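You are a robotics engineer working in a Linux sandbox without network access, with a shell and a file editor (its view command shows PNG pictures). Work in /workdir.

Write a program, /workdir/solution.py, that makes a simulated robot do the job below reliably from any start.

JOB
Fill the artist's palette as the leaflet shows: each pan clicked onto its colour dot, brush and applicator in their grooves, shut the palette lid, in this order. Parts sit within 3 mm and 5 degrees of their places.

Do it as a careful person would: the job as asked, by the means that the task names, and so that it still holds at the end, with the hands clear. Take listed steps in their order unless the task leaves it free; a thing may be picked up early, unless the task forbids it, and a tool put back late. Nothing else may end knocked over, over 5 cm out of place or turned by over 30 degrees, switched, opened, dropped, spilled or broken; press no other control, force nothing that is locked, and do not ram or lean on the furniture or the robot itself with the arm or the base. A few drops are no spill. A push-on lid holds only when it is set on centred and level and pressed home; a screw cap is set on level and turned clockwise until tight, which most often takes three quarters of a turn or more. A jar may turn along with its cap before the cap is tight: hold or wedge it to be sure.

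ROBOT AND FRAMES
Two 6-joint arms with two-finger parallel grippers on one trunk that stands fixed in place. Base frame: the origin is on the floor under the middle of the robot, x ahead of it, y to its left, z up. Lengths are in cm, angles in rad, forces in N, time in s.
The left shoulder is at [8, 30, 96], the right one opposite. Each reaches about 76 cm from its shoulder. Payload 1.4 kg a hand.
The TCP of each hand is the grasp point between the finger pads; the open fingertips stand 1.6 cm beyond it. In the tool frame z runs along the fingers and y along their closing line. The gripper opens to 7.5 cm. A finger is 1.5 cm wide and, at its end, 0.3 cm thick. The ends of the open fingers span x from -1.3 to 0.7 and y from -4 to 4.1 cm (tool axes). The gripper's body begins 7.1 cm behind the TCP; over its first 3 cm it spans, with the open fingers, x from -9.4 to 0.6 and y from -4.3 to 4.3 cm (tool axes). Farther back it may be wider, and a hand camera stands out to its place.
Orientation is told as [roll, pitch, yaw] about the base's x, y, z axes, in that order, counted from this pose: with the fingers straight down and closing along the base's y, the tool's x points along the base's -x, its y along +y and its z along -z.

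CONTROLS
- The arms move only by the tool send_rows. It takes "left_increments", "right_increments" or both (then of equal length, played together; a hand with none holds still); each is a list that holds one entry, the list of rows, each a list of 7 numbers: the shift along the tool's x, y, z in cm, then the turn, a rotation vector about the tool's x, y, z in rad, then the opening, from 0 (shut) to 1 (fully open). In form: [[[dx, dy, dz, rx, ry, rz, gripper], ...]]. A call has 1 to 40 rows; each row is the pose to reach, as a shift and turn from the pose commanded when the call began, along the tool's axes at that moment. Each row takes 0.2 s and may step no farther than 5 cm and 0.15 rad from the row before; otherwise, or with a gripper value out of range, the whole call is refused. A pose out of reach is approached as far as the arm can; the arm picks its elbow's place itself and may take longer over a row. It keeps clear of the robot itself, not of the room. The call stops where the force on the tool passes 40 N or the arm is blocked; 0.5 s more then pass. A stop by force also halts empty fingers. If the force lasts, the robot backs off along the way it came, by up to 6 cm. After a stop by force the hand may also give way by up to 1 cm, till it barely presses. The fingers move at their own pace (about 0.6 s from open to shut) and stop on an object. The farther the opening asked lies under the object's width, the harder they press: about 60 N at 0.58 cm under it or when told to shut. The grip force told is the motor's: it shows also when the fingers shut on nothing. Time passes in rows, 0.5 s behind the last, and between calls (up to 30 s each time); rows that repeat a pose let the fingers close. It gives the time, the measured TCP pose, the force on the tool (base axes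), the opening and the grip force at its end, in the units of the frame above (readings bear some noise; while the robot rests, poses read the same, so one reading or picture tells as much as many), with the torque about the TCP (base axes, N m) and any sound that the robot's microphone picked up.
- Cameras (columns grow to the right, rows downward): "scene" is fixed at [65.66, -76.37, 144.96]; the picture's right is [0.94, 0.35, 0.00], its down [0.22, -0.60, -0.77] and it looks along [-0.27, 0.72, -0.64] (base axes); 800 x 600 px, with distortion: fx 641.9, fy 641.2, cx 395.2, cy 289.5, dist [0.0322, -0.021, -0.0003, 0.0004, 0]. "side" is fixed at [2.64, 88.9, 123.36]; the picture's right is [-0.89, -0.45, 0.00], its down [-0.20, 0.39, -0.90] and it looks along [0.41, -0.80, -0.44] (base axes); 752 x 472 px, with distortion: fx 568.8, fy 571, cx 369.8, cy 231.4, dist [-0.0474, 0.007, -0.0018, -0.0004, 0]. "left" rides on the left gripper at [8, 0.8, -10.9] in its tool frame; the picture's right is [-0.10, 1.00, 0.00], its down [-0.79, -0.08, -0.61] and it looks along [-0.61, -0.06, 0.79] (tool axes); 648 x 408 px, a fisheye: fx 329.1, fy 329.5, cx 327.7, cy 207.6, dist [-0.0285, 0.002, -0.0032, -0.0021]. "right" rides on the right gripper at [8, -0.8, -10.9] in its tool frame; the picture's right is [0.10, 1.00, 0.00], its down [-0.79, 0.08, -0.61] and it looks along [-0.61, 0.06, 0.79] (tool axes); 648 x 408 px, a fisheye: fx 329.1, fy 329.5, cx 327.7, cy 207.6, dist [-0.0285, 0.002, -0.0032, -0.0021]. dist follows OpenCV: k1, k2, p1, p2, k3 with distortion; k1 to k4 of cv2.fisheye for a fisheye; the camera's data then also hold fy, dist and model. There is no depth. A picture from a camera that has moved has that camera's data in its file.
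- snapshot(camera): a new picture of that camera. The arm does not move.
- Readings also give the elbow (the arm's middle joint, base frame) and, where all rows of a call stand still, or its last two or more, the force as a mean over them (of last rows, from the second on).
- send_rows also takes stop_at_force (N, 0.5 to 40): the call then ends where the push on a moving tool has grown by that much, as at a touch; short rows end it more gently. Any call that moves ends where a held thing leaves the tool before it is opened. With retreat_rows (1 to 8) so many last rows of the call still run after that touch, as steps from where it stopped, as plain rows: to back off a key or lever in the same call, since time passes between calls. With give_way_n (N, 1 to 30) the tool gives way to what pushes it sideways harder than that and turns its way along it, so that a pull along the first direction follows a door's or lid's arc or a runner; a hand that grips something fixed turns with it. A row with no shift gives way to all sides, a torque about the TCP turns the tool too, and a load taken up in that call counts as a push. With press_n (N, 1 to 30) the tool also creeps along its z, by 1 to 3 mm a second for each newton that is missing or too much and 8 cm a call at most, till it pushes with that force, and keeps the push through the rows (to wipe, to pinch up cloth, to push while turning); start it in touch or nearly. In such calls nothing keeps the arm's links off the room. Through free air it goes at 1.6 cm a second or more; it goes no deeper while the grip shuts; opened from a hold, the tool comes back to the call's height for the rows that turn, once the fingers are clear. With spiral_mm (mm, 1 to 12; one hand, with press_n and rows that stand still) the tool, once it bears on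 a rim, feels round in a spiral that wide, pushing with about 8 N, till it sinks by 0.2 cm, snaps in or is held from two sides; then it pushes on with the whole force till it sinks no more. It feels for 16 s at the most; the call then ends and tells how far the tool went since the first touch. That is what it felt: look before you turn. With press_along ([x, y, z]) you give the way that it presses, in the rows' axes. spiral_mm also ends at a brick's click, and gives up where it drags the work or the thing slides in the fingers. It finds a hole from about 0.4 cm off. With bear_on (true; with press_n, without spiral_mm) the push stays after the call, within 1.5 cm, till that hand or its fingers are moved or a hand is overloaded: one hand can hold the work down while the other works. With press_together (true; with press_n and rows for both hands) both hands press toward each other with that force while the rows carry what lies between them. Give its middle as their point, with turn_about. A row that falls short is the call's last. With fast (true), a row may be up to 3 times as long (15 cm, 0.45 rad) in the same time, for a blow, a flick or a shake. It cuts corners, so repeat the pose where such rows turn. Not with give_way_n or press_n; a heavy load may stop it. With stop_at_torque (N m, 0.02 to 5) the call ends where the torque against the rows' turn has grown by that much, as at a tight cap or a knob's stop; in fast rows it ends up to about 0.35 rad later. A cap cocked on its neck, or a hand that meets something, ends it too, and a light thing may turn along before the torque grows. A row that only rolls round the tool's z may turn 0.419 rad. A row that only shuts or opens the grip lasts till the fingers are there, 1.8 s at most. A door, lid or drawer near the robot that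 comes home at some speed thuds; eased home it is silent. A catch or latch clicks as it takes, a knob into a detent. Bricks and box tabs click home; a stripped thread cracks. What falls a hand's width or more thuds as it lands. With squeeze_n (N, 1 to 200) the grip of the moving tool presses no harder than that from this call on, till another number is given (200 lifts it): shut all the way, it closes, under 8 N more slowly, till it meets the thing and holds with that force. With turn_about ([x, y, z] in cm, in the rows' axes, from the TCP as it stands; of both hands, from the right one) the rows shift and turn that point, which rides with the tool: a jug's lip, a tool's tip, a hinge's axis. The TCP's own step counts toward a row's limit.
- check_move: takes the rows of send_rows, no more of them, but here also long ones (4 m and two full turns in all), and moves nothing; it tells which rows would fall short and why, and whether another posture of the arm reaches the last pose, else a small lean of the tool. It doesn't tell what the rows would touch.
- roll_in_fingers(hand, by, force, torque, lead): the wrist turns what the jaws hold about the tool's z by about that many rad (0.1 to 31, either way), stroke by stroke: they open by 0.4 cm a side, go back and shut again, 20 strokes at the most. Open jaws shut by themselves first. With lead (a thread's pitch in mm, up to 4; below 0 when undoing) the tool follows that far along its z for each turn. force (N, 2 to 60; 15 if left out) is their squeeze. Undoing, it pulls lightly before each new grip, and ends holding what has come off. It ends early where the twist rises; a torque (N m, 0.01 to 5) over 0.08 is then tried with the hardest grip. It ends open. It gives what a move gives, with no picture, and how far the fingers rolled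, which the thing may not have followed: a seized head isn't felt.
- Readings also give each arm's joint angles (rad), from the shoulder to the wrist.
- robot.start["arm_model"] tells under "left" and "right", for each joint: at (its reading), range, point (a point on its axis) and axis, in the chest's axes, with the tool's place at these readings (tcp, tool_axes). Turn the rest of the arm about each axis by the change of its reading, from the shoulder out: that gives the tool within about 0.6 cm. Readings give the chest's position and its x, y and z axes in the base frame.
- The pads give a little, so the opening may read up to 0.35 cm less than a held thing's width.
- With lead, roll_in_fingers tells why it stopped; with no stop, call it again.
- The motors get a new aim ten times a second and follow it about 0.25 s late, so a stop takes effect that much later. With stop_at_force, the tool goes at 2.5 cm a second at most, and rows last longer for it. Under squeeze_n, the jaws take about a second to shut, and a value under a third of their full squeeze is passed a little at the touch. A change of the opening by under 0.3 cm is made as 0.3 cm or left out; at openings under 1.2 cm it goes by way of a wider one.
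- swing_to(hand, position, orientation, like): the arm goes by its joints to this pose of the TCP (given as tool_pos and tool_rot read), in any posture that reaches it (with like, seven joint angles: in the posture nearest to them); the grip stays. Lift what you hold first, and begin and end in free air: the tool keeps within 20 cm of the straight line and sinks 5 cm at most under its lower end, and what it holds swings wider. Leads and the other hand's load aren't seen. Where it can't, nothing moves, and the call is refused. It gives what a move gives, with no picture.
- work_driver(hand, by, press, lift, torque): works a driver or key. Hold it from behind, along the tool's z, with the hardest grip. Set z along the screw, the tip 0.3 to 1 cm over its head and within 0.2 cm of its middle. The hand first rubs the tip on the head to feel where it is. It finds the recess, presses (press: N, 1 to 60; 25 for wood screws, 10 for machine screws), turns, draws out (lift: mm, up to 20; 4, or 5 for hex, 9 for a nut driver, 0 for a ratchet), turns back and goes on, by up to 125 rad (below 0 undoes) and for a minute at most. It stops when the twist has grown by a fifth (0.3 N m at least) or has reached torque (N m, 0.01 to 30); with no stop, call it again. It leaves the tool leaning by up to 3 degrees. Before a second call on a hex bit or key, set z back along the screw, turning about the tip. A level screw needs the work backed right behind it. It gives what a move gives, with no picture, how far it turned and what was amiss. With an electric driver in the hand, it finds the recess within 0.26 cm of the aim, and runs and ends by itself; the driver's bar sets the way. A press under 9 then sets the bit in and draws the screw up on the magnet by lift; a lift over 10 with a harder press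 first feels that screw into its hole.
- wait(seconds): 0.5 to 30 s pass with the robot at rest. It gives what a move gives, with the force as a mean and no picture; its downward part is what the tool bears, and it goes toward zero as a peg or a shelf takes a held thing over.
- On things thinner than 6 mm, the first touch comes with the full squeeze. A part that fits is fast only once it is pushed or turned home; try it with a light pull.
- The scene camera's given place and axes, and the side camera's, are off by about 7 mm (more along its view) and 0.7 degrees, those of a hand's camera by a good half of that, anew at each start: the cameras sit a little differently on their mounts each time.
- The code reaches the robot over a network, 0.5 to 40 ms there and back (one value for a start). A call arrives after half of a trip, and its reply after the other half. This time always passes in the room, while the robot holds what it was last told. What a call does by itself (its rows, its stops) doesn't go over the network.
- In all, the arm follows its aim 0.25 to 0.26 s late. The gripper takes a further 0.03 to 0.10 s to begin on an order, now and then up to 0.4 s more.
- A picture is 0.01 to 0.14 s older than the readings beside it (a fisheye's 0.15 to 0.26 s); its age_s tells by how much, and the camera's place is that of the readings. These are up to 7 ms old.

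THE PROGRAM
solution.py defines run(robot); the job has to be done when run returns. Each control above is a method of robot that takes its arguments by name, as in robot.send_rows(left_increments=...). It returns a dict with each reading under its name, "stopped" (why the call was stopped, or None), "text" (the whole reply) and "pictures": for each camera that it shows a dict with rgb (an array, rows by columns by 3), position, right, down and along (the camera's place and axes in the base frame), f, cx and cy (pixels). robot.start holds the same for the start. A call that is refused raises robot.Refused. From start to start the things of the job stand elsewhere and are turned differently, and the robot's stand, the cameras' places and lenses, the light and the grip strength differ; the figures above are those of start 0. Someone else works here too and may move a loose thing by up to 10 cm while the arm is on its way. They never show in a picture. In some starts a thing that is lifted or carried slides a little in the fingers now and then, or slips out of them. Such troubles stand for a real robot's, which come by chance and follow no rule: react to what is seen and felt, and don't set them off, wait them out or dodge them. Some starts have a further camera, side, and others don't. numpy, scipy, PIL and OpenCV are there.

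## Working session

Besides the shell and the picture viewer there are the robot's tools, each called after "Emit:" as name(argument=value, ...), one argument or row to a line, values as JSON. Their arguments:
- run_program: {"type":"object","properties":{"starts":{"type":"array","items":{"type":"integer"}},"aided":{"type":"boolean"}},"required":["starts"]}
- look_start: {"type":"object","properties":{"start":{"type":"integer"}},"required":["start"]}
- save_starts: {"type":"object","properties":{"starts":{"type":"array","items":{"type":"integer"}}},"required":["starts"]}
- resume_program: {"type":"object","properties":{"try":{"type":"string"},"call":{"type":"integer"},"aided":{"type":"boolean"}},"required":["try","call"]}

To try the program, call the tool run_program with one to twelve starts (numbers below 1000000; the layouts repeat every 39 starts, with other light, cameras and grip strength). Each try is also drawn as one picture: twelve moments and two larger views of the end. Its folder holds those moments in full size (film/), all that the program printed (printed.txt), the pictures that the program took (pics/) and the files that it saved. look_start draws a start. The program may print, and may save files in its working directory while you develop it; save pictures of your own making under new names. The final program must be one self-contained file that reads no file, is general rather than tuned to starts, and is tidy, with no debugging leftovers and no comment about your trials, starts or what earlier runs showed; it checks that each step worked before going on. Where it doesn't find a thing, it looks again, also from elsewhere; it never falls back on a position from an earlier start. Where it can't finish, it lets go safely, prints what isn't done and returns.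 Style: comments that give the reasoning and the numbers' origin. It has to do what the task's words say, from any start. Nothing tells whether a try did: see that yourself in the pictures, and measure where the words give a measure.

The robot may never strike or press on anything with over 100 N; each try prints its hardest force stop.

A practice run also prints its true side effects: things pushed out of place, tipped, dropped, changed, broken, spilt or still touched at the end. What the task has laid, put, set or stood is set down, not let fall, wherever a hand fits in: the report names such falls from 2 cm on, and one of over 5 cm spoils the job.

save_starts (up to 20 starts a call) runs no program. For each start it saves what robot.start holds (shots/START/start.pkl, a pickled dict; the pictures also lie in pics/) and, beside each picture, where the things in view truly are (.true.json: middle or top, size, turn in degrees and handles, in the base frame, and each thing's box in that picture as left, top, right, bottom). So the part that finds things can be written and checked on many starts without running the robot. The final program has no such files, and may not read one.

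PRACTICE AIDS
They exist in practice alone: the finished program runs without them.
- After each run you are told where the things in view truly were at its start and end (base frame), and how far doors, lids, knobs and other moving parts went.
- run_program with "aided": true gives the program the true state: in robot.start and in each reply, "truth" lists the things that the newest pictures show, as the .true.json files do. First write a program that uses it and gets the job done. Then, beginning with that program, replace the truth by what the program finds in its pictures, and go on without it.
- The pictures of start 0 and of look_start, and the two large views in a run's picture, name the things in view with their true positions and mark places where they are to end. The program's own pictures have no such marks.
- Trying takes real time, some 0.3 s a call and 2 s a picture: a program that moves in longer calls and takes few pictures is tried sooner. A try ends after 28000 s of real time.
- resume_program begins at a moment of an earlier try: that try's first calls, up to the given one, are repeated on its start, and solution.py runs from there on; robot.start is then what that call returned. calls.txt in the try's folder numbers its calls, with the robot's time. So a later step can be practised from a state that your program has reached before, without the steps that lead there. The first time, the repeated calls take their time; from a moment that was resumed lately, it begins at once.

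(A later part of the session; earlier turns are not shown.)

View /workdir/w/m.png

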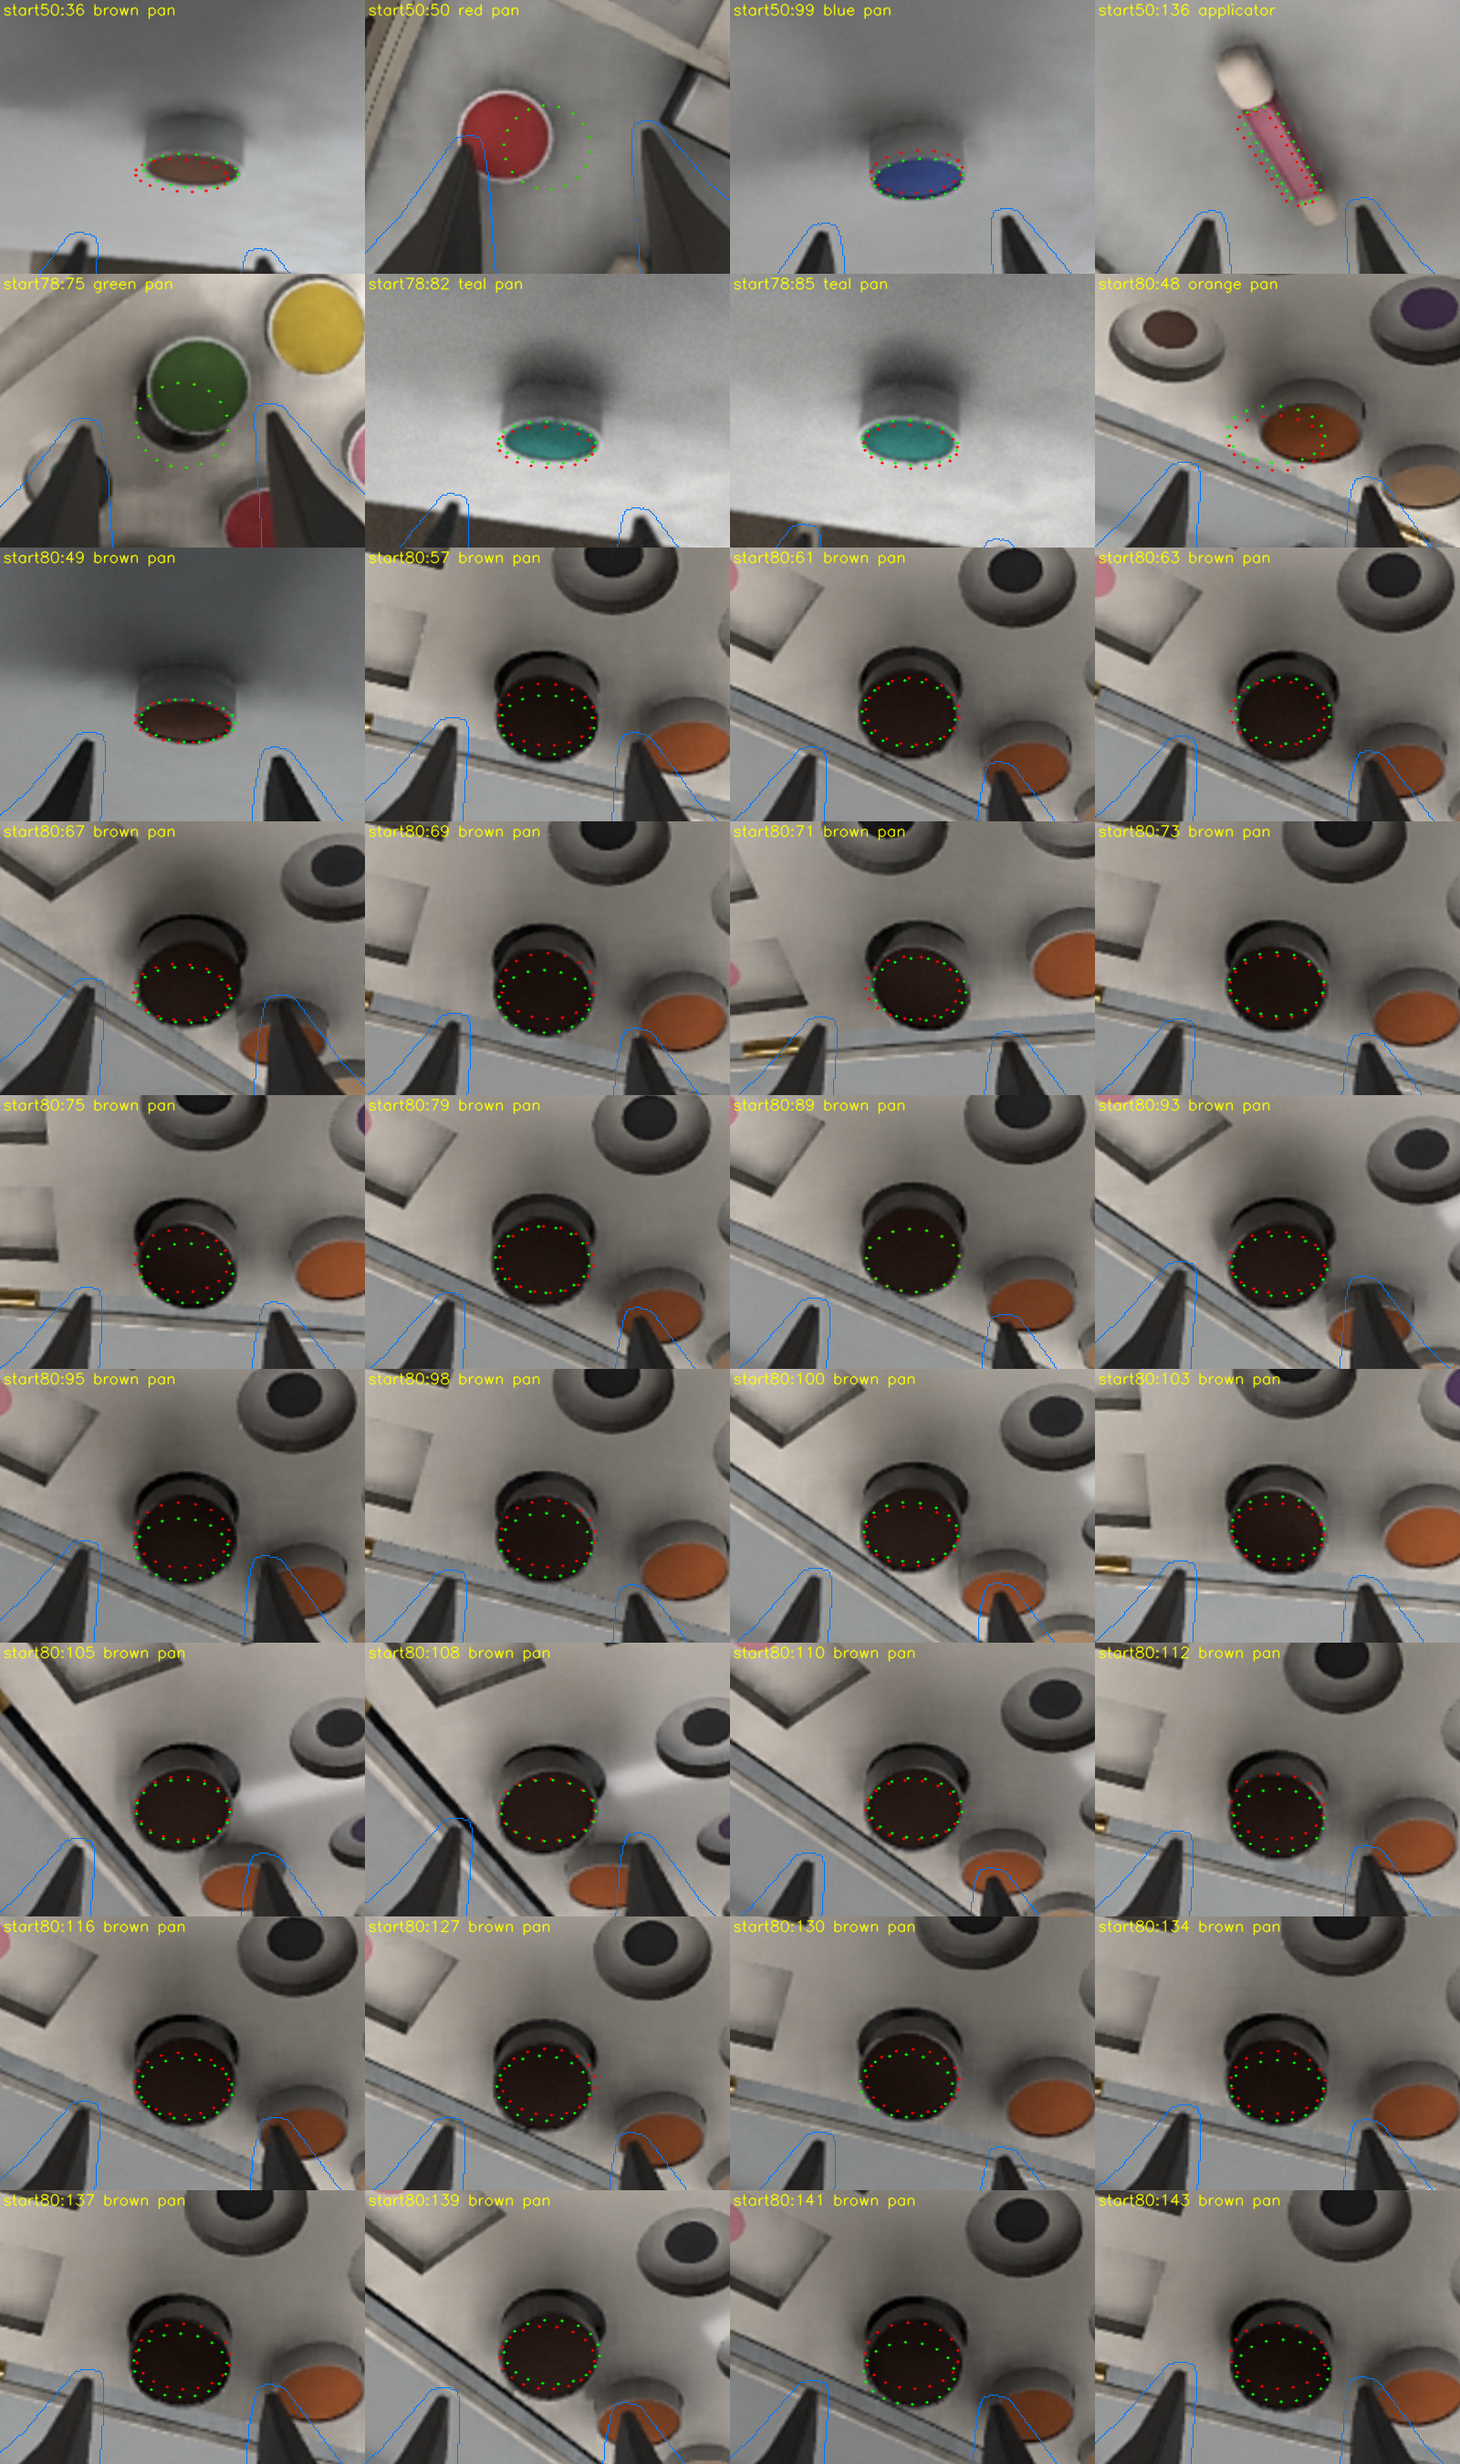

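```bash
cd /workdir && wc -l w/src/*.py && cat w/src/a_core.py w/src/b_vision.py
```

```text
   254 w/src/a_core.py
   329 w/src/b_vision.py
   222 w/src/c_detect.py
   234 w/src/d_arm.py
   406 w/src/e_plan.py
   625 w/src/f_job.py
     9 w/src/z_run.py
  2079 total
"""Fill the artist's palette as its leaflet shows, then shut the lid.

The wells leave 0.6 mm of room round a pan, while the fingertips lie up to 2 cm
from where the joints say. So each arm is first calibrated against the palette
with its own camera, and every part is then steered over its well in pictures
that show both. A pan snaps audibly only in its own well: that is the check.

Lengths are in cm, angles in rad. Places are in the palette's frame: the origin
is the middle of the pink well on the top face, x points from the grooves to the
hinge, y to the left, z up. Sizes of the things and of the hand were measured in
the cameras' pictures unless another source is named.
"""
from contextlib import contextmanager, suppress
from copy import copy
from dataclasses import dataclass
from itertools import product

import cv2
import numpy as np
from scipy.optimize import least_squares, linear_sum_assignment
from scipy.spatial.transform import Rotation

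UP = np.array([0.0, 0.0, 1.0])


class Setback(Exception):
    """A step did not work; the message says what was seen or felt."""


# ------------------------------------------------------------------ the things

TABLE_Z = -1.4
TABLE = (-24.0, 36.0, -65.0, 42.5)      # x from, x to, y from, y to
PLATE = (-10.55, 7.05, -22.3, 2.73)     # the palette's white top face
FIXTURE = (-11.8, 7.5, -23.8, 4.2)      # the dark nest that holds the palette
WELL_DEPTH = 0.5
ON_PALETTE_Z = -0.3                     # a stray part lies on the face, in a well, or askew between
DOT_RADIUS, DOT_Z = 0.62, -0.455
HINGE = np.array([7.3, np.mean(PLATE[2:]), 0.1])                # its middle
LID_LENGTH, LID_WIDTH, LID_THICKNESS = 17.85, PLATE[3] - PLATE[2], 1.1
CLASP = np.array([-18.35, 0, 1.0])      # the gold tab's middle, from the hinge, with the lid shut
LID_OPEN = np.radians(130)              # where the open lid rests on its stop
LID_WIDE = np.radians(108)              # from here on it is out of the way at the wells
LID_STAYS = np.radians([100, 85, 73])   # the hinge's friction holds it from 55 to 120 degrees
LID_START = LID_STAYS[1]                # a stroke down from here and back leaves it standing
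LID_LOW = np.radians(14)                # borne by a finger, it lets the other hand pass over
LEAFLET_LEAN = np.radians(30)


@dataclass(frozen=True)
class Shape:
    """A footprint: a rectangle, or a disc. Its x runs along the length."""
    length: float
    width: float
    round: bool = False
    shift: float = 0.0                  # of its middle along x

    def distance(self, xy):
        """Signed distance of points, given in the shape's axes, from its edge."""
        x, y = xy[..., 0] - self.shift, xy[..., 1]
        if self.round:
            return np.hypot(x, y) - self.width / 2
        dx, dy = np.abs(x) - self.length / 2, np.abs(y) - self.width / 2
        outside = np.hypot(np.maximum(dx, 0), np.maximum(dy, 0))
        return outside + np.minimum(np.maximum(dx, dy), 0)

    def outline(self, spacing=0.3, grow=0.0):
        """Points along the edge and their outward normals, both with z = 0."""
        a, b = self.length / 2 + grow, self.width / 2 + grow
        if self.round:
            t = np.linspace(0, 2 * np.pi, max(8, int(2 * np.pi * b / spacing)), endpoint=False)
            normals = np.stack([np.cos(t), np.sin(t), 0 * t], 1)
            return normals * b, normals
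        points, normals = [], []
        for (nx, ny), out, half in (((1, 0), a, b), ((-1, 0), a, b), ((0, 1), b, a), ((0, -1), b, a)):
            count = max(3, int(2 * half / spacing))
            for t in np.linspace(-half, half, count + 2)[1:-1]:
                points.append((self.shift + nx * out - ny * t, ny * out + nx * t, 0))
                normals.append((nx, ny, 0))
        return np.array(points, float), np.array(normals, float)


@dataclass(frozen=True)
class Kind:
    body: Shape
    height: float
    face: Shape                         # the evenly coloured area that is tracked
    well: Shape
    gloss: float                        # by how much (log) the lamps may brighten the face
    band: tuple = ()                    # a stick's most vivid stretch: from, to, and its colour change

    @property
    def pan(self):
        """Pans have a metal rim, a colour dot and a snap; the two sticks just lie in their grooves."""
        return not self.band

    @property
    def lever(self):
        """How far an error in yaw moves its ends, per rad."""
        return 0.0 if self.body.round else self.body.length / 2


EYE_SHADOW = Kind(Shape(2.6, 2.6, True), 1.1, Shape(2.4, 2.4, True), Shape(2.72, 2.72, True), 0.04)
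BLUSHER = Kind(Shape(4.8, 2.7), 1.1, Shape(4.6, 2.5), Shape(4.92, 2.82), 0.04)
BRUSH = Kind(Shape(13.0, 1.2), 1.2, Shape(8.6, 1.2, shift=-2.2), Shape(13.3, 1.36), 0.6,
             band=(2.08, 4.38, (0.5, 0.5, -1)))                   # the gold ferrule
APPLICATOR = Kind(Shape(7.0, 1.1), 0.95, Shape(4.0, 0.9), Shape(7.3, 1.26), 0.2,
                  band=(-2.0, 2.0, (1, -1, 0)))                 # the pink handle

# The leaflet's order, each with its well's middle and its colour as red, green
# and blue over those of the grey table, which cancels light and colour cast.
LEAFLET = [
    ("cream pan", EYE_SHADOW, (4.2, 0.0), (1.35, 1.23, 1.06)),
    ("beige pan", EYE_SHADOW, (4.2, -4.2), (1.18, 0.93, 0.71)),
    ("orange pan", EYE_SHADOW, (4.2, -8.4), (1.16, 0.64, 0.35)),
    ("brown pan", EYE_SHADOW, (4.2, -12.6), (0.61, 0.43, 0.35)),
    ("pink pan", EYE_SHADOW, (0.0, 0.0), (1.31, 0.87, 0.97)),
    ("red pan", EYE_SHADOW, (0.0, -4.2), (0.97, 0.35, 0.37)),
    ("purple pan", EYE_SHADOW, (0.0, -8.4), (0.65, 0.44, 0.72)),
    ("black pan", EYE_SHADOW, (0.0, -12.6), (0.33, 0.32, 0.31)),
    ("yellow pan", EYE_SHADOW, (-4.2, 0.0), (1.31, 1.09, 0.42)),
    ("green pan", EYE_SHADOW, (-4.2, -4.2), (0.52, 0.72, 0.40)),
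    ("teal pan", EYE_SHADOW, (-4.2, -8.4), (0.34, 0.78, 0.76)),
    ("blue pan", EYE_SHADOW, (-4.2, -12.6), (0.38, 0.48, 0.84)),
    ("pink blusher", BLUSHER, (4.2, -18.5), (1.39, 0.91, 0.97)),
    ("orange blusher", BLUSHER, (0.0, -18.5), (1.28, 0.78, 0.55)),
    ("brown blusher", BLUSHER, (-4.2, -18.5), (0.92, 0.59, 0.43)),
    ("brush", BRUSH, (-8.19, -5.3), (0.32, 0.30, 0.30)),
    ("applicator", APPLICATOR, (-8.19, -17.5), (1.02, 0.52, 0.68)),
]
STICK_ROUNDING = 0.3
HOME_YAW = -np.pi / 2                   # long parts lie along y, the brush's head to the right


class Part:
    """One thing of the job. A place is x, y, the z of its underside, and yaw."""

    def __init__(self, name, kind, well, colour):
        self.name, self.kind, self.colour = name, kind, np.array(colour)
        self.home = np.array([*well, -WELL_DEPTH, HOME_YAW])
        self.place = None               # where it was last seen
        self.vouched = False            # a view from elsewhere has found it where the hand's own did not
        self.done = False


# -------------------------------------------------------------------- geometry

def rot(axis, angle):
    """Rotation matrices about x (0), y (1) or z (2), for any array of angles."""
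    angle = np.asarray(angle, float)
    i, j = (axis + 1) % 3, (axis + 2) % 3
    m = np.zeros(angle.shape + (3, 3))
    m[..., axis, axis] = 1
    m[..., i, i] = m[..., j, j] = np.cos(angle)
    m[..., j, i], m[..., i, j] = np.sin(angle), -np.sin(angle)
    return m


def turn_matrix(vector):
    return Rotation.from_rotvec(vector).as_matrix()


def turn_vector(matrix):
    return Rotation.from_matrix(matrix).as_rotvec()


def unit(v):
    return v / (np.linalg.norm(v, axis=-1, keepdims=True) + 1e-12)


def wrap(angle, period=2 * np.pi):
    return (angle + period / 2) % period - period / 2


def put(points, place, height=0.0):
    """Points given in a part's axes, when the part lies at this place."""
    return points @ rot(2, place[3]).T + place[:3] + height * UP


def carried(thing, before, after):
    """A place or a pose after the shift and the turn about z that take before to after."""
    turn = after[3] - before[3]
    return np.r_[after[:3] + rot(2, turn) @ (thing[:3] - before[:3]), thing[3] + turn, thing[4:]]


def distance_to(shape, place, points):
    """Signed distance, seen from above, of points from a footprint at a place."""
    return shape.distance((points[..., :2] - place[:2]) @ rot(2, place[3])[:2, :2])


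def within(area, points, grow=0.0):
    x, y = points[..., 0], points[..., 1]
    return (x > area[0] - grow) & (x < area[1] + grow) & (y > area[2] - grow) & (y < area[3] + grow)


# The links, from robot.start["arm_model"]: a base joint about z, three joints
# that pitch in one plane, then a joint across the hand and the roll about it.
BASES = {"left": np.array([6.0, 30.0, 96.0]), "right": np.array([6.0, -30.0, 96.0])}
SHOULDER, UPPER_ARM, FOREARM, FOREARM_BEND, WRIST_LINK = 2.0, 26.4, 25.22, 0.24, 7.4
WRIST = np.array([-4.4, 0.0, -16.63])   # where the last two axes cross, in tool axes
# The elbow's own stop is nearer to straight, but the arm trails its command
# by centimetres once that joint is under 0.55 rad.
JOINT_LOW = np.array([-2.5, -1.5, 0.55, -1.536, -1.536, -2.059])
JOINT_HIGH = np.array([2.5, 2.05, 3.05, 1.536, 1.536, 2.059])
FINGERS_DOWN = np.diag([-1.0, 1.0, -1.0])


def link_pitches(q):
    """Angles from the vertical of the upper arm, the forearm and the wrist link."""
    return q[..., 1], q[..., 1] + q[..., 2] - FOREARM_BEND, q[..., 1] + q[..., 2] + q[..., 3]


def forward(q):
    """The TCP's place from the arm's base, and the tool's axes, for joint angles."""
    a, b, c = link_pitches(q)
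    out = SHOULDER + UPPER_ARM * np.sin(a) + FOREARM * np.sin(b) + WRIST_LINK * np.sin(c)
    up = UPPER_ARM * np.cos(a) + FOREARM * np.cos(b) + WRIST_LINK * np.cos(c)
    axes = rot(2, q[..., 0]) @ rot(1, c) @ rot(0, q[..., 4]) @ rot(2, q[..., 5])
    wrist = np.stack([out * np.cos(q[..., 0]), out * np.sin(q[..., 0]), up], -1)
    return wrist - axes @ WRIST, axes


def inverse(tcp, axes):
    """Joint angles, elbow up. Beyond reach the elbow comes out under its limit."""
    wrist = tcp + axes @ WRIST
    heading = np.arctan2(wrist[..., 1], wrist[..., 0])
    m = rot(2, -heading) @ axes
    pitch = np.arctan2(m[..., 0, 2], m[..., 2, 2]) % (2 * np.pi)
    across = -np.arcsin(np.clip(m[..., 1, 2], -1, 1))
    roll = np.arctan2(m[..., 1, 0], m[..., 1, 1])
    out = np.hypot(wrist[..., 0], wrist[..., 1]) - SHOULDER - WRIST_LINK * np.sin(pitch)
    up = wrist[..., 2] - WRIST_LINK * np.cos(pitch)
    cosine = (out ** 2 + up ** 2 - UPPER_ARM ** 2 - FOREARM ** 2) / (2 * UPPER_ARM * FOREARM)
    bend = np.arccos(np.clip(cosine, -1, 1))
    shoulder = np.arctan2(out, up) - np.arctan2(FOREARM * np.sin(bend), UPPER_ARM + FOREARM * np.cos(bend))
    elbow = bend + FOREARM_BEND
    return np.stack([heading, shoulder, elbow, pitch - shoulder - elbow, across, roll], -1)


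# A finger's cross sections from the tip back: z, x of its slanted edge, thickness.
# Its straight edge, on the camera's side, lies at x = 0.65 and ends in a corner at x = 0.5.
TIP_CORNER = 0.5
FINGER = np.array([(1.6, -0.5, 0.3), (-1.2, -3.6, 1.0), (-2.9, -5.5, 1.8), (-5.0, -9.6, 2.7), (-6.5, -9.6, 2.9)])
RAIL = np.array([(x, y, z) for x in (-9.4, 0.6) for y in (-4.8, 4.8) for z in (-6.5, -9.0)])


def finger_pieces(opening):
    """Corners of convex pieces that make up the two fingers, in tool axes."""
    rings = [[(0.65, 0, z), (0.65, thick, z), (x, 0.3, z), (x, 0, z)] for z, x, thick in FINGER]
    rings[0][:2] = [(TIP_CORNER, 0, 1.6), (TIP_CORNER, 0.3, 1.6)]
    pieces = np.array([a + b for a, b in zip(rings, rings[1:])]) + [0, opening / 2, 0]
    return np.concatenate([pieces, pieces * [1, -1, 1]])


# ---------------------------------------------------------------------- vision

class View:
    """A picture with the place and axes (right, down, along) of its camera."""

    def __init__(self, picture, position, axes, hidden=None):
        self.picture, self.position, self.axes = picture, position, axes
        self.rgb = np.asarray(picture["rgb"], np.float32)
        self.hidden = np.zeros(self.rgb.shape[:2], np.uint8) if hidden is None else hidden

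    def moved(self, step):
        """The view after a shift step[:3] and a turn step[3:] of its camera."""
        return View(self.picture, self.position + step[:3], turn_matrix(step[3:]) @ self.axes, self.hidden)

    def project(self, points):
        """Pixels of points, by OpenCV's two lens models."""
        x, y, z = np.moveaxis((points - self.position) @ self.axes, -1, 0)
        k = self.picture["dist"]
        if self.picture["model"] == "fisheye":
            r = np.hypot(x, y) + 1e-9
            t = np.arctan2(r, z)
            t2 = np.minimum(t * t, 1.5)
            scale = t * (1 + t2 * (k[0] + t2 * (k[1] + t2 * (k[2] + t2 * k[3])))) / r
            a, b = x * scale, y * scale
        else:
            x, y = x / np.maximum(z, 1e-3), y / np.maximum(z, 1e-3)
            r2 = np.minimum(x * x + y * y, 1.0)
            scale = 1 + r2 * (k[0] + r2 * (k[1] + r2 * k[4]))
            a = x * scale + 2 * k[2] * x * y + k[3] * (r2 + 2 * x * x)
            b = y * scale + 2 * k[3] * x * y + k[2] * (r2 + 2 * y * y)
        p = self.picture
        return np.stack([p["f"] * a + p["cx"], p["fy"] * b + p["cy"]], -1)

    def shows(self, pixels):
        """Which pixels lie in the picture, inside a fisheye's circle, and are not hidden."""
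        height, width = self.hidden.shape
        u, v = pixels[..., 0], pixels[..., 1]
        good = (u > 4) & (u < width - 5) & (v > 4) & (v < height - 5)
        if self.picture["model"] == "fisheye":
            good &= np.hypot(u - self.picture["cx"], v - self.picture["cy"]) < 0.94 * self.picture["f"]
        rows, columns = np.clip(v, 0, height - 1).astype(int), np.clip(u, 0, width - 1).astype(int)
        return good & (self.hidden[rows, columns] == 0)

    def colours(self, pixels):
        return sample(self.rgb, pixels)

    def hide(self, corners, margin=4):
        """Mark the convex body with these corners, and a margin in pixels, as hidden."""
        between = (corners[:, None] + corners[None]).reshape(-1, 3) / 2    # a fisheye bends edges
        hull = cv2.convexHull(np.round(self.project(between)).astype(np.int32))
        cv2.fillConvexPoly(self.hidden, hull, 1)
        if margin:
            cv2.polylines(self.hidden, [hull], True, 1, 2 * margin)


def as_told(picture, origin):
    """The view with its camera where the robot says, seen from this origin in the base frame."""
    axes = Rotation.from_matrix(np.stack([picture[k] for k in ("right", "down", "along")], 1)).as_matrix()
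    return View(picture, picture["position"] - origin, axes)


def balanced(picture, cast):
    """A picture with its camera's colour cast taken out."""
    return dict(picture, rgb=(picture["rgb"] / cast).astype(np.float32))


def sample(image, pixels):
    """An image's values at an array of (column, row) positions, interpolated."""
    maps = pixels.reshape(-1, pixels.shape[-2], 2).astype(np.float32)
    values = cv2.remap(image, maps, None, cv2.INTER_LINEAR, borderMode=cv2.BORDER_REPLICATE)
    return values.reshape(pixels.shape[:-1] + image.shape[2:])


def grid(area, z, step):
    """Points over an area at a height: rows run along x, columns along y."""
    x, y = np.meshgrid(np.arange(area[0], area[1], step), np.arange(area[2], area[3], step), indexing="ij")
    return np.stack([x, y, np.full_like(x, z)], -1)


def find_edges(view, points, normals, contrasts, reach):
    """Search across a model's edges, reach pixels either way, for the picture's.

    contrasts are the directions in RGB in which the colour changes outward.
    Gives the edges' normals in the picture, the edge pixels, and which were found.
    """
    pixels = view.project(points)
    along = unit(view.project(points + 0.01 * np.cross(UP, normals)) - pixels)
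    across = along[:, ::-1] * [1, -1]
    across *= np.sign(np.sum(across * (view.project(points + 0.01 * normals) - pixels), 1))[:, None]
    steps = np.arange(-reach - 1.5, reach + 1.6, 0.5)
    lines = pixels[:, None] + steps[:, None] * across[:, None]
    # Four lines side by side take the grain out.
    colours = view.colours(lines[:, None] + np.arange(-1.5, 2)[:, None, None] * along[:, None, None]).mean(1)
    profile = np.einsum("nsc,nc->ns", colours, contrasts)
    rise = profile[:, 4:] - profile[:, :-4]
    steps = steps[2:-2]
    best = 1 + np.argmax(rise[:, 1:-1] * (1 - 0.3 * (steps[1:-1] / reach) ** 2), 1)
    before, peak, after = (rise[np.arange(len(best)), best + i] for i in (-1, 0, 1))
    offset = steps[best] + 0.25 * np.clip((after - before) / np.maximum(2 * peak - before - after, 1e-6), -1, 1)
    edges = pixels + offset[:, None] * across
    # A rise of 4 grey levels is about three times what is left of the grain.
    return across, edges, (peak > 4) & (peak >= np.maximum(before, after)) & view.shows(edges)


def fit_edges(view, predict, edges_of, spread, reaches):
    """Move a model onto the picture's edges, by robust Gauss-Newton steps.

    predict(x) gives the view and the points for parameters x, edges_of(x) the
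    normals and contrasts, spread the parameters' prior standard deviations.
    Gives x, the picture's information matrix and gradient, and which edges fit.
    """
    x = np.zeros(len(spread))
    for reach in reaches:
        now, points = predict(x)
        across, edges, found = find_edges(now, points, *edges_of(x), reach)

        def misses(trial):
            seen_from, moved_points = predict(trial)
            return np.sum(across * (edges - seen_from.project(moved_points)), 1)

        slope = np.stack([(misses(x) - misses(x + 1e-4 * e)) / 1e-4 for e in np.eye(len(x))], 1)
        for scale in (0.8, 0.4, 0.25, 0.25):
            miss = misses(x)
            # Neighbouring edge points err together, so each counts as good to 0.6 px only.
            weight = found / (1 + (miss / (scale * reach)) ** 2) ** 2 / 0.6 ** 2
            information, gradient = slope.T @ (weight[:, None] * slope), slope.T @ (weight * miss)
            step = np.linalg.solve(information + np.diag(spread ** -2.0), gradient - x / spread ** 2)
            x = x + step
    return x, information, gradient - information @ step, found & (np.abs(misses(x)) < 0.9)


BRIGHTER = unit(np.ones(3))
WHITE = np.array([1.41, 1.36, 1.29])    # the palette's colour over the table's


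def face_contrast(part):
    """The colour change from a part's face to its grey rim, or to the table.

    Rims may be lit or shaded, so it is the loss of hue that marks the edge;
    only black things are told by brightness.
    """
    hue = part.colour - part.colour.mean()
    return BRIGHTER if np.linalg.norm(hue) < 0.08 else -unit(hue)


def face_outline(part, place, eye):
    """The edge of a part's coloured face as a camera at eye sees it, in the part's axes."""
    points, normals = part.kind.face.outline(0.25)
    points = points + part.kind.height * UP
    if not part.kind.pan:
        # A stick's sides have its colour too, so its outline is where the sight grazes its rounded edges.
        _, y, z = (eye - place[:3]) @ rot(2, place[3])
        grazed = normals[:, 1:2] * unit(np.array([0, z, -y]))
        flat = part.kind.face.width / 2 - STICK_ROUNDING
        sides = points * [1, 0, 0.5] + STICK_ROUNDING * grazed + flat * np.clip(8 * grazed, -1, 1)
        points = np.where(normals[:, 1:2] != 0, sides, points - 0.1 * UP)
    return points, normals


def palette_edges(view, parts):
    """The palette's edges that this view shows: rims, dots, seated pans and the plate."""
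    sets = []

    def add(points, normals, place, contrast, keep=slice(None)):
        points, normals = put(points, place)[keep], (normals @ rot(2, place[3]).T)[keep]
        sets.append((points, normals, np.tile(contrast, (len(points), 1))))

    def crossing(points, z):
        """Where the lines of sight to these points pass height z."""
        rays = view.position - points
        return points + rays * np.maximum((z - points[:, 2:]) / rays[:, 2:], 0)

    for part in parts:
        if not part.done:
            points, normals = part.kind.well.outline(0.4)
            add(points + WELL_DEPTH * UP, normals, part.home, BRIGHTER)
        if part.kind.pan and part.done:
            points, normals = part.kind.face.outline(0.4)
            add(points + part.kind.height * UP, normals, part.home, face_contrast(part))
        elif part.kind.pan:
            points, normals = Shape(2 * DOT_RADIUS, 2 * DOT_RADIUS, True).outline(0.25)
            points = points + (WELL_DEPTH + DOT_Z) * UP
            in_sight = distance_to(part.kind.well, part.home, crossing(put(points, part.home), 0)) < -0.15
            add(points, normals, part.home, unit(0.9 * WHITE - part.colour), in_sight)
    # The plate's edge is sharp only where the camera looks out over it, not onto its white side.
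    middle = np.array([np.mean(PLATE[:2]), np.mean(PLATE[2:]), 0, 0])
    points, normals = Shape(PLATE[1] - PLATE[0], PLATE[3] - PLATE[2]).outline(0.8)
    outward = np.sum((put(points, middle) - view.position) * normals, 1) > 1
    add(points, normals, middle, -BRIGHTER, outward & (normals[:, 0] < 0.5))

    points, normals, contrasts = (np.concatenate(a) for a in zip(*sets))
    keep = view.shows(view.project(points)) & (unit(view.position - points)[:, 2] > 0.3)
    for part in parts:
        if part.done:
            top = part.kind.height - WELL_DEPTH
            for z in (top / 2, top):
                keep &= (points[:, 2] > 0) | (distance_to(part.kind.body, part.home, crossing(points, z)) > 0.15)
    return points[keep], normals[keep], contrasts[keep]


def fit_palette(view, parts, spread, reaches):
    """Correct a view's camera by the palette's edges.

    Gives the corrected view, the correction that the picture alone asks for with
    its covariance, and the share of the expected edges that were found in place.
    """
    points, normals, contrasts = palette_edges(view, parts)
    if len(points) < 40:
        return view, None, None, 0.0
    x, information, gradient, good = fit_edges(
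        view, lambda x: (view.moved(x), points), lambda x: (normals, contrasts), np.repeat(spread, 3), reaches)
    covariance = np.linalg.inv(information + np.diag(np.repeat([3.0, 0.2], 3) ** -2.0))
    return view.moved(x), x + covariance @ gradient, covariance, good.mean()


def palette_template(parts, step, filled=False):
    points = grid(FIXTURE, 0.0, step / 5)
    image = np.where(within(PLATE, points)[..., None], WHITE, 0.45)
    for part in parts:
        image[distance_to(part.kind.well, part.home, points) < 0] = 0.75 * WHITE
        if part.done or filled:
            image[distance_to(part.kind.face, part.home, points) < 0] = part.colour
        elif part.kind.pan:
            image[np.linalg.norm(points[..., :2] - part.home[:2], axis=-1) < DOT_RADIUS] = part.colour
    return cv2.resize(image.astype(np.float32), None, fx=0.2, fy=0.2, interpolation=cv2.INTER_AREA)


def search_palette(view, parts, reach, heights, yaws):
    """Find the palette by its whole pattern, up to reach from where it is expected.

    Gives the view shifted and turned to match, and the correlation reached.
    """
    step = 0.25
    template = palette_template(parts, step)
    area = np.add(FIXTURE, [-reach, reach, -reach, reach])
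    best, best_score = view, -1.0
    for height in heights:
        for yaw in yaws:
            turned = view.moved(np.r_[rot(2, yaw) @ view.position - view.position + height * UP, yaw * UP])
            pixels = turned.project(grid(area, -0.1, step))
            image = turned.colours(pixels)
            image[~turned.shows(pixels)] = np.median(image)
            scores = cv2.matchTemplate(image, template, cv2.TM_CCOEFF_NORMED)
            if scores.max() > best_score:
                shift = (np.array(np.unravel_index(scores.argmax(), scores.shape)) - 0.4) * step - reach
                best, best_score = turned.moved(np.r_[-shift, 0, 0, 0, 0]), scores.max()
    return best, best_score


def locate_leaflet(views, parts):
    """The x of the leaflet's foot and the y of its right edge, or None.

    Its last panel shows the filled palette at 0.37 of its size, with the pink well
    5.8 cm up the board and 9.4 cm from the edge. Only at the board's true distance
    do all views put that drawing in the same place.
    """
    scale, step, reach = 0.37, 0.5, 36
    template = palette_template(parts, step, filled=True)[4:-4, 5:-5]
    drawing = grid(np.add(FIXTURE, [0, 0, -reach, reach]), 0, step) * scale + [5.8, 6, 0]
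    board = drawing[..., ::-1] @ rot(1, LEAFLET_LEAN).T
    found = []
    for foot in np.arange(11, 19, 0.3):
        pixels = [view.project(board + [foot, 0, TABLE_Z]) for view in views]
        shown = np.array([view.shows(p) for view, p in zip(views, pixels)], np.float32)[..., None]
        images = np.array([view.colours(p) for view, p in zip(views, pixels)])
        images -= [cv2.GaussianBlur(image, (0, 0), 8) for image in images]
        scores = cv2.matchTemplate((images * shown).sum(0) / (shown.sum(0) + 0.5), template, cv2.TM_CCOEFF_NORMED)
        column = np.unravel_index(scores.argmax(), scores.shape)[1]
        found.append((scores.max(), foot, 6 - 9.4 + scale * ((column - 4.6) * step - reach)))
    dev(f"leaflet {np.array(max(found))}")  #dev
    return max(found)[1:] if max(found)[0] > 0.4 else None


def on_lid(points, angles):
    """Points given from the hinge with the lid shut, for each of these angles."""
    return HINGE + points @ np.swapaxes(rot(1, angles), -1, -2)


def locate_lid(views):
    """The angle that puts the lid's gold clasp where the views show it, or None.

    The clasp is 5 cm long, and the white frame beside it goes on past both its ends.
    """
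    angles = np.radians(np.arange(-3, 135, 0.25))
    clasp = on_lid(CLASP + np.outer([-2, -1.2, -0.4, 0.4, 1.2, 2], [0, 1, 0]), angles)
    frame = on_lid(CLASP + [0.6, 0, 0] + np.outer([-9, -7, -5, -3.2, 3.2, 5, 7, 9], [0, 1, 0]), angles)
    scores = np.zeros(len(angles))
    for view in views:
        gold, white = (tones(view.colours(view.project(points)) / 150) for points in (clasp, frame))
        # Gold has more red than green, and by far the least blue.
        vivid = np.sort(gold[..., 2] - 2 * np.abs(gold[..., 1] - 0.4 * gold[..., 2]), 1)[:, 1]
        plain = np.sort(np.linalg.norm(white[..., 1:], axis=-1), 1)[:, -2]
        scores += view.shows(view.project(clasp)).all(1) * np.clip(vivid - plain, 0, 0.5)
    dev(f"  clasp {np.degrees(angles[scores.argmax()]):.1f} score {scores.max():.2f}")  #dev
    near_best = (scores >= 0.6 * scores.max()) & (np.abs(angles - angles[scores.argmax()]) < 0.1)
    dev_note(angle=np.degrees(angles[near_best].mean()), score=scores.max(), rival=scores[np.abs(angles - angles[scores.argmax()]) > 0.15].max())  #dev
    return angles[near_best].mean() if scores.max() > 0.15 else None


def locate_fingertips(views, opening):
    """Pixels of the two fingertips, from views (in tool axes) with the same opening.

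    The fingers are dark in every picture while the background changes, so the
    brighter pictures, pixel by pixel, leave their clean silhouette.
    """
    silhouette = np.percentile([v.rgb.mean(-1) for v in views], 75, axis=0).astype(np.float32)
    fine = dict(views[0].picture, rgb=np.zeros(np.multiply(silhouette.shape, 4), np.float32))
    fine.update({key: 4 * fine[key] + centre for key, centre in (("f", 0), ("fy", 0), ("cx", 1.5), ("cy", 1.5))})
    drawn = View(fine, views[0].position, views[0].axes)
    for piece in finger_pieces(opening):
        drawn.hide(piece, 0)
    model = cv2.resize(1 - drawn.hidden.astype(np.float32), None, fx=0.25, fy=0.25, interpolation=cv2.INTER_AREA)
    found = []
    for expected in views[0].project(fingertips(opening)):
        u, v = np.round(expected).astype(int)
        reach = 45                      # pixels; the mount's error of some 5 mm makes about 15
        scores = cv2.matchTemplate(silhouette[v - 10 - reach:v + 20 + reach, u - 20 - reach:u + 20 + reach],
                                   model[v - 10:v + 20, u - 20:u + 20], cv2.TM_CCOEFF_NORMED)
        scores = cv2.resize(scores, None, fx=8, fy=8, interpolation=cv2.INTER_CUBIC)
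        if scores.max() < 0.8:
            return None
        found.append(expected + (np.array(np.unravel_index(scores.argmax(), scores.shape)[::-1]) - 3.5) / 8 - reach)
    return np.array(found)


def fingertips(opening):
    return np.array([[TIP_CORNER, -opening / 2, 1.6], [TIP_CORNER, opening / 2, 1.6]])
```

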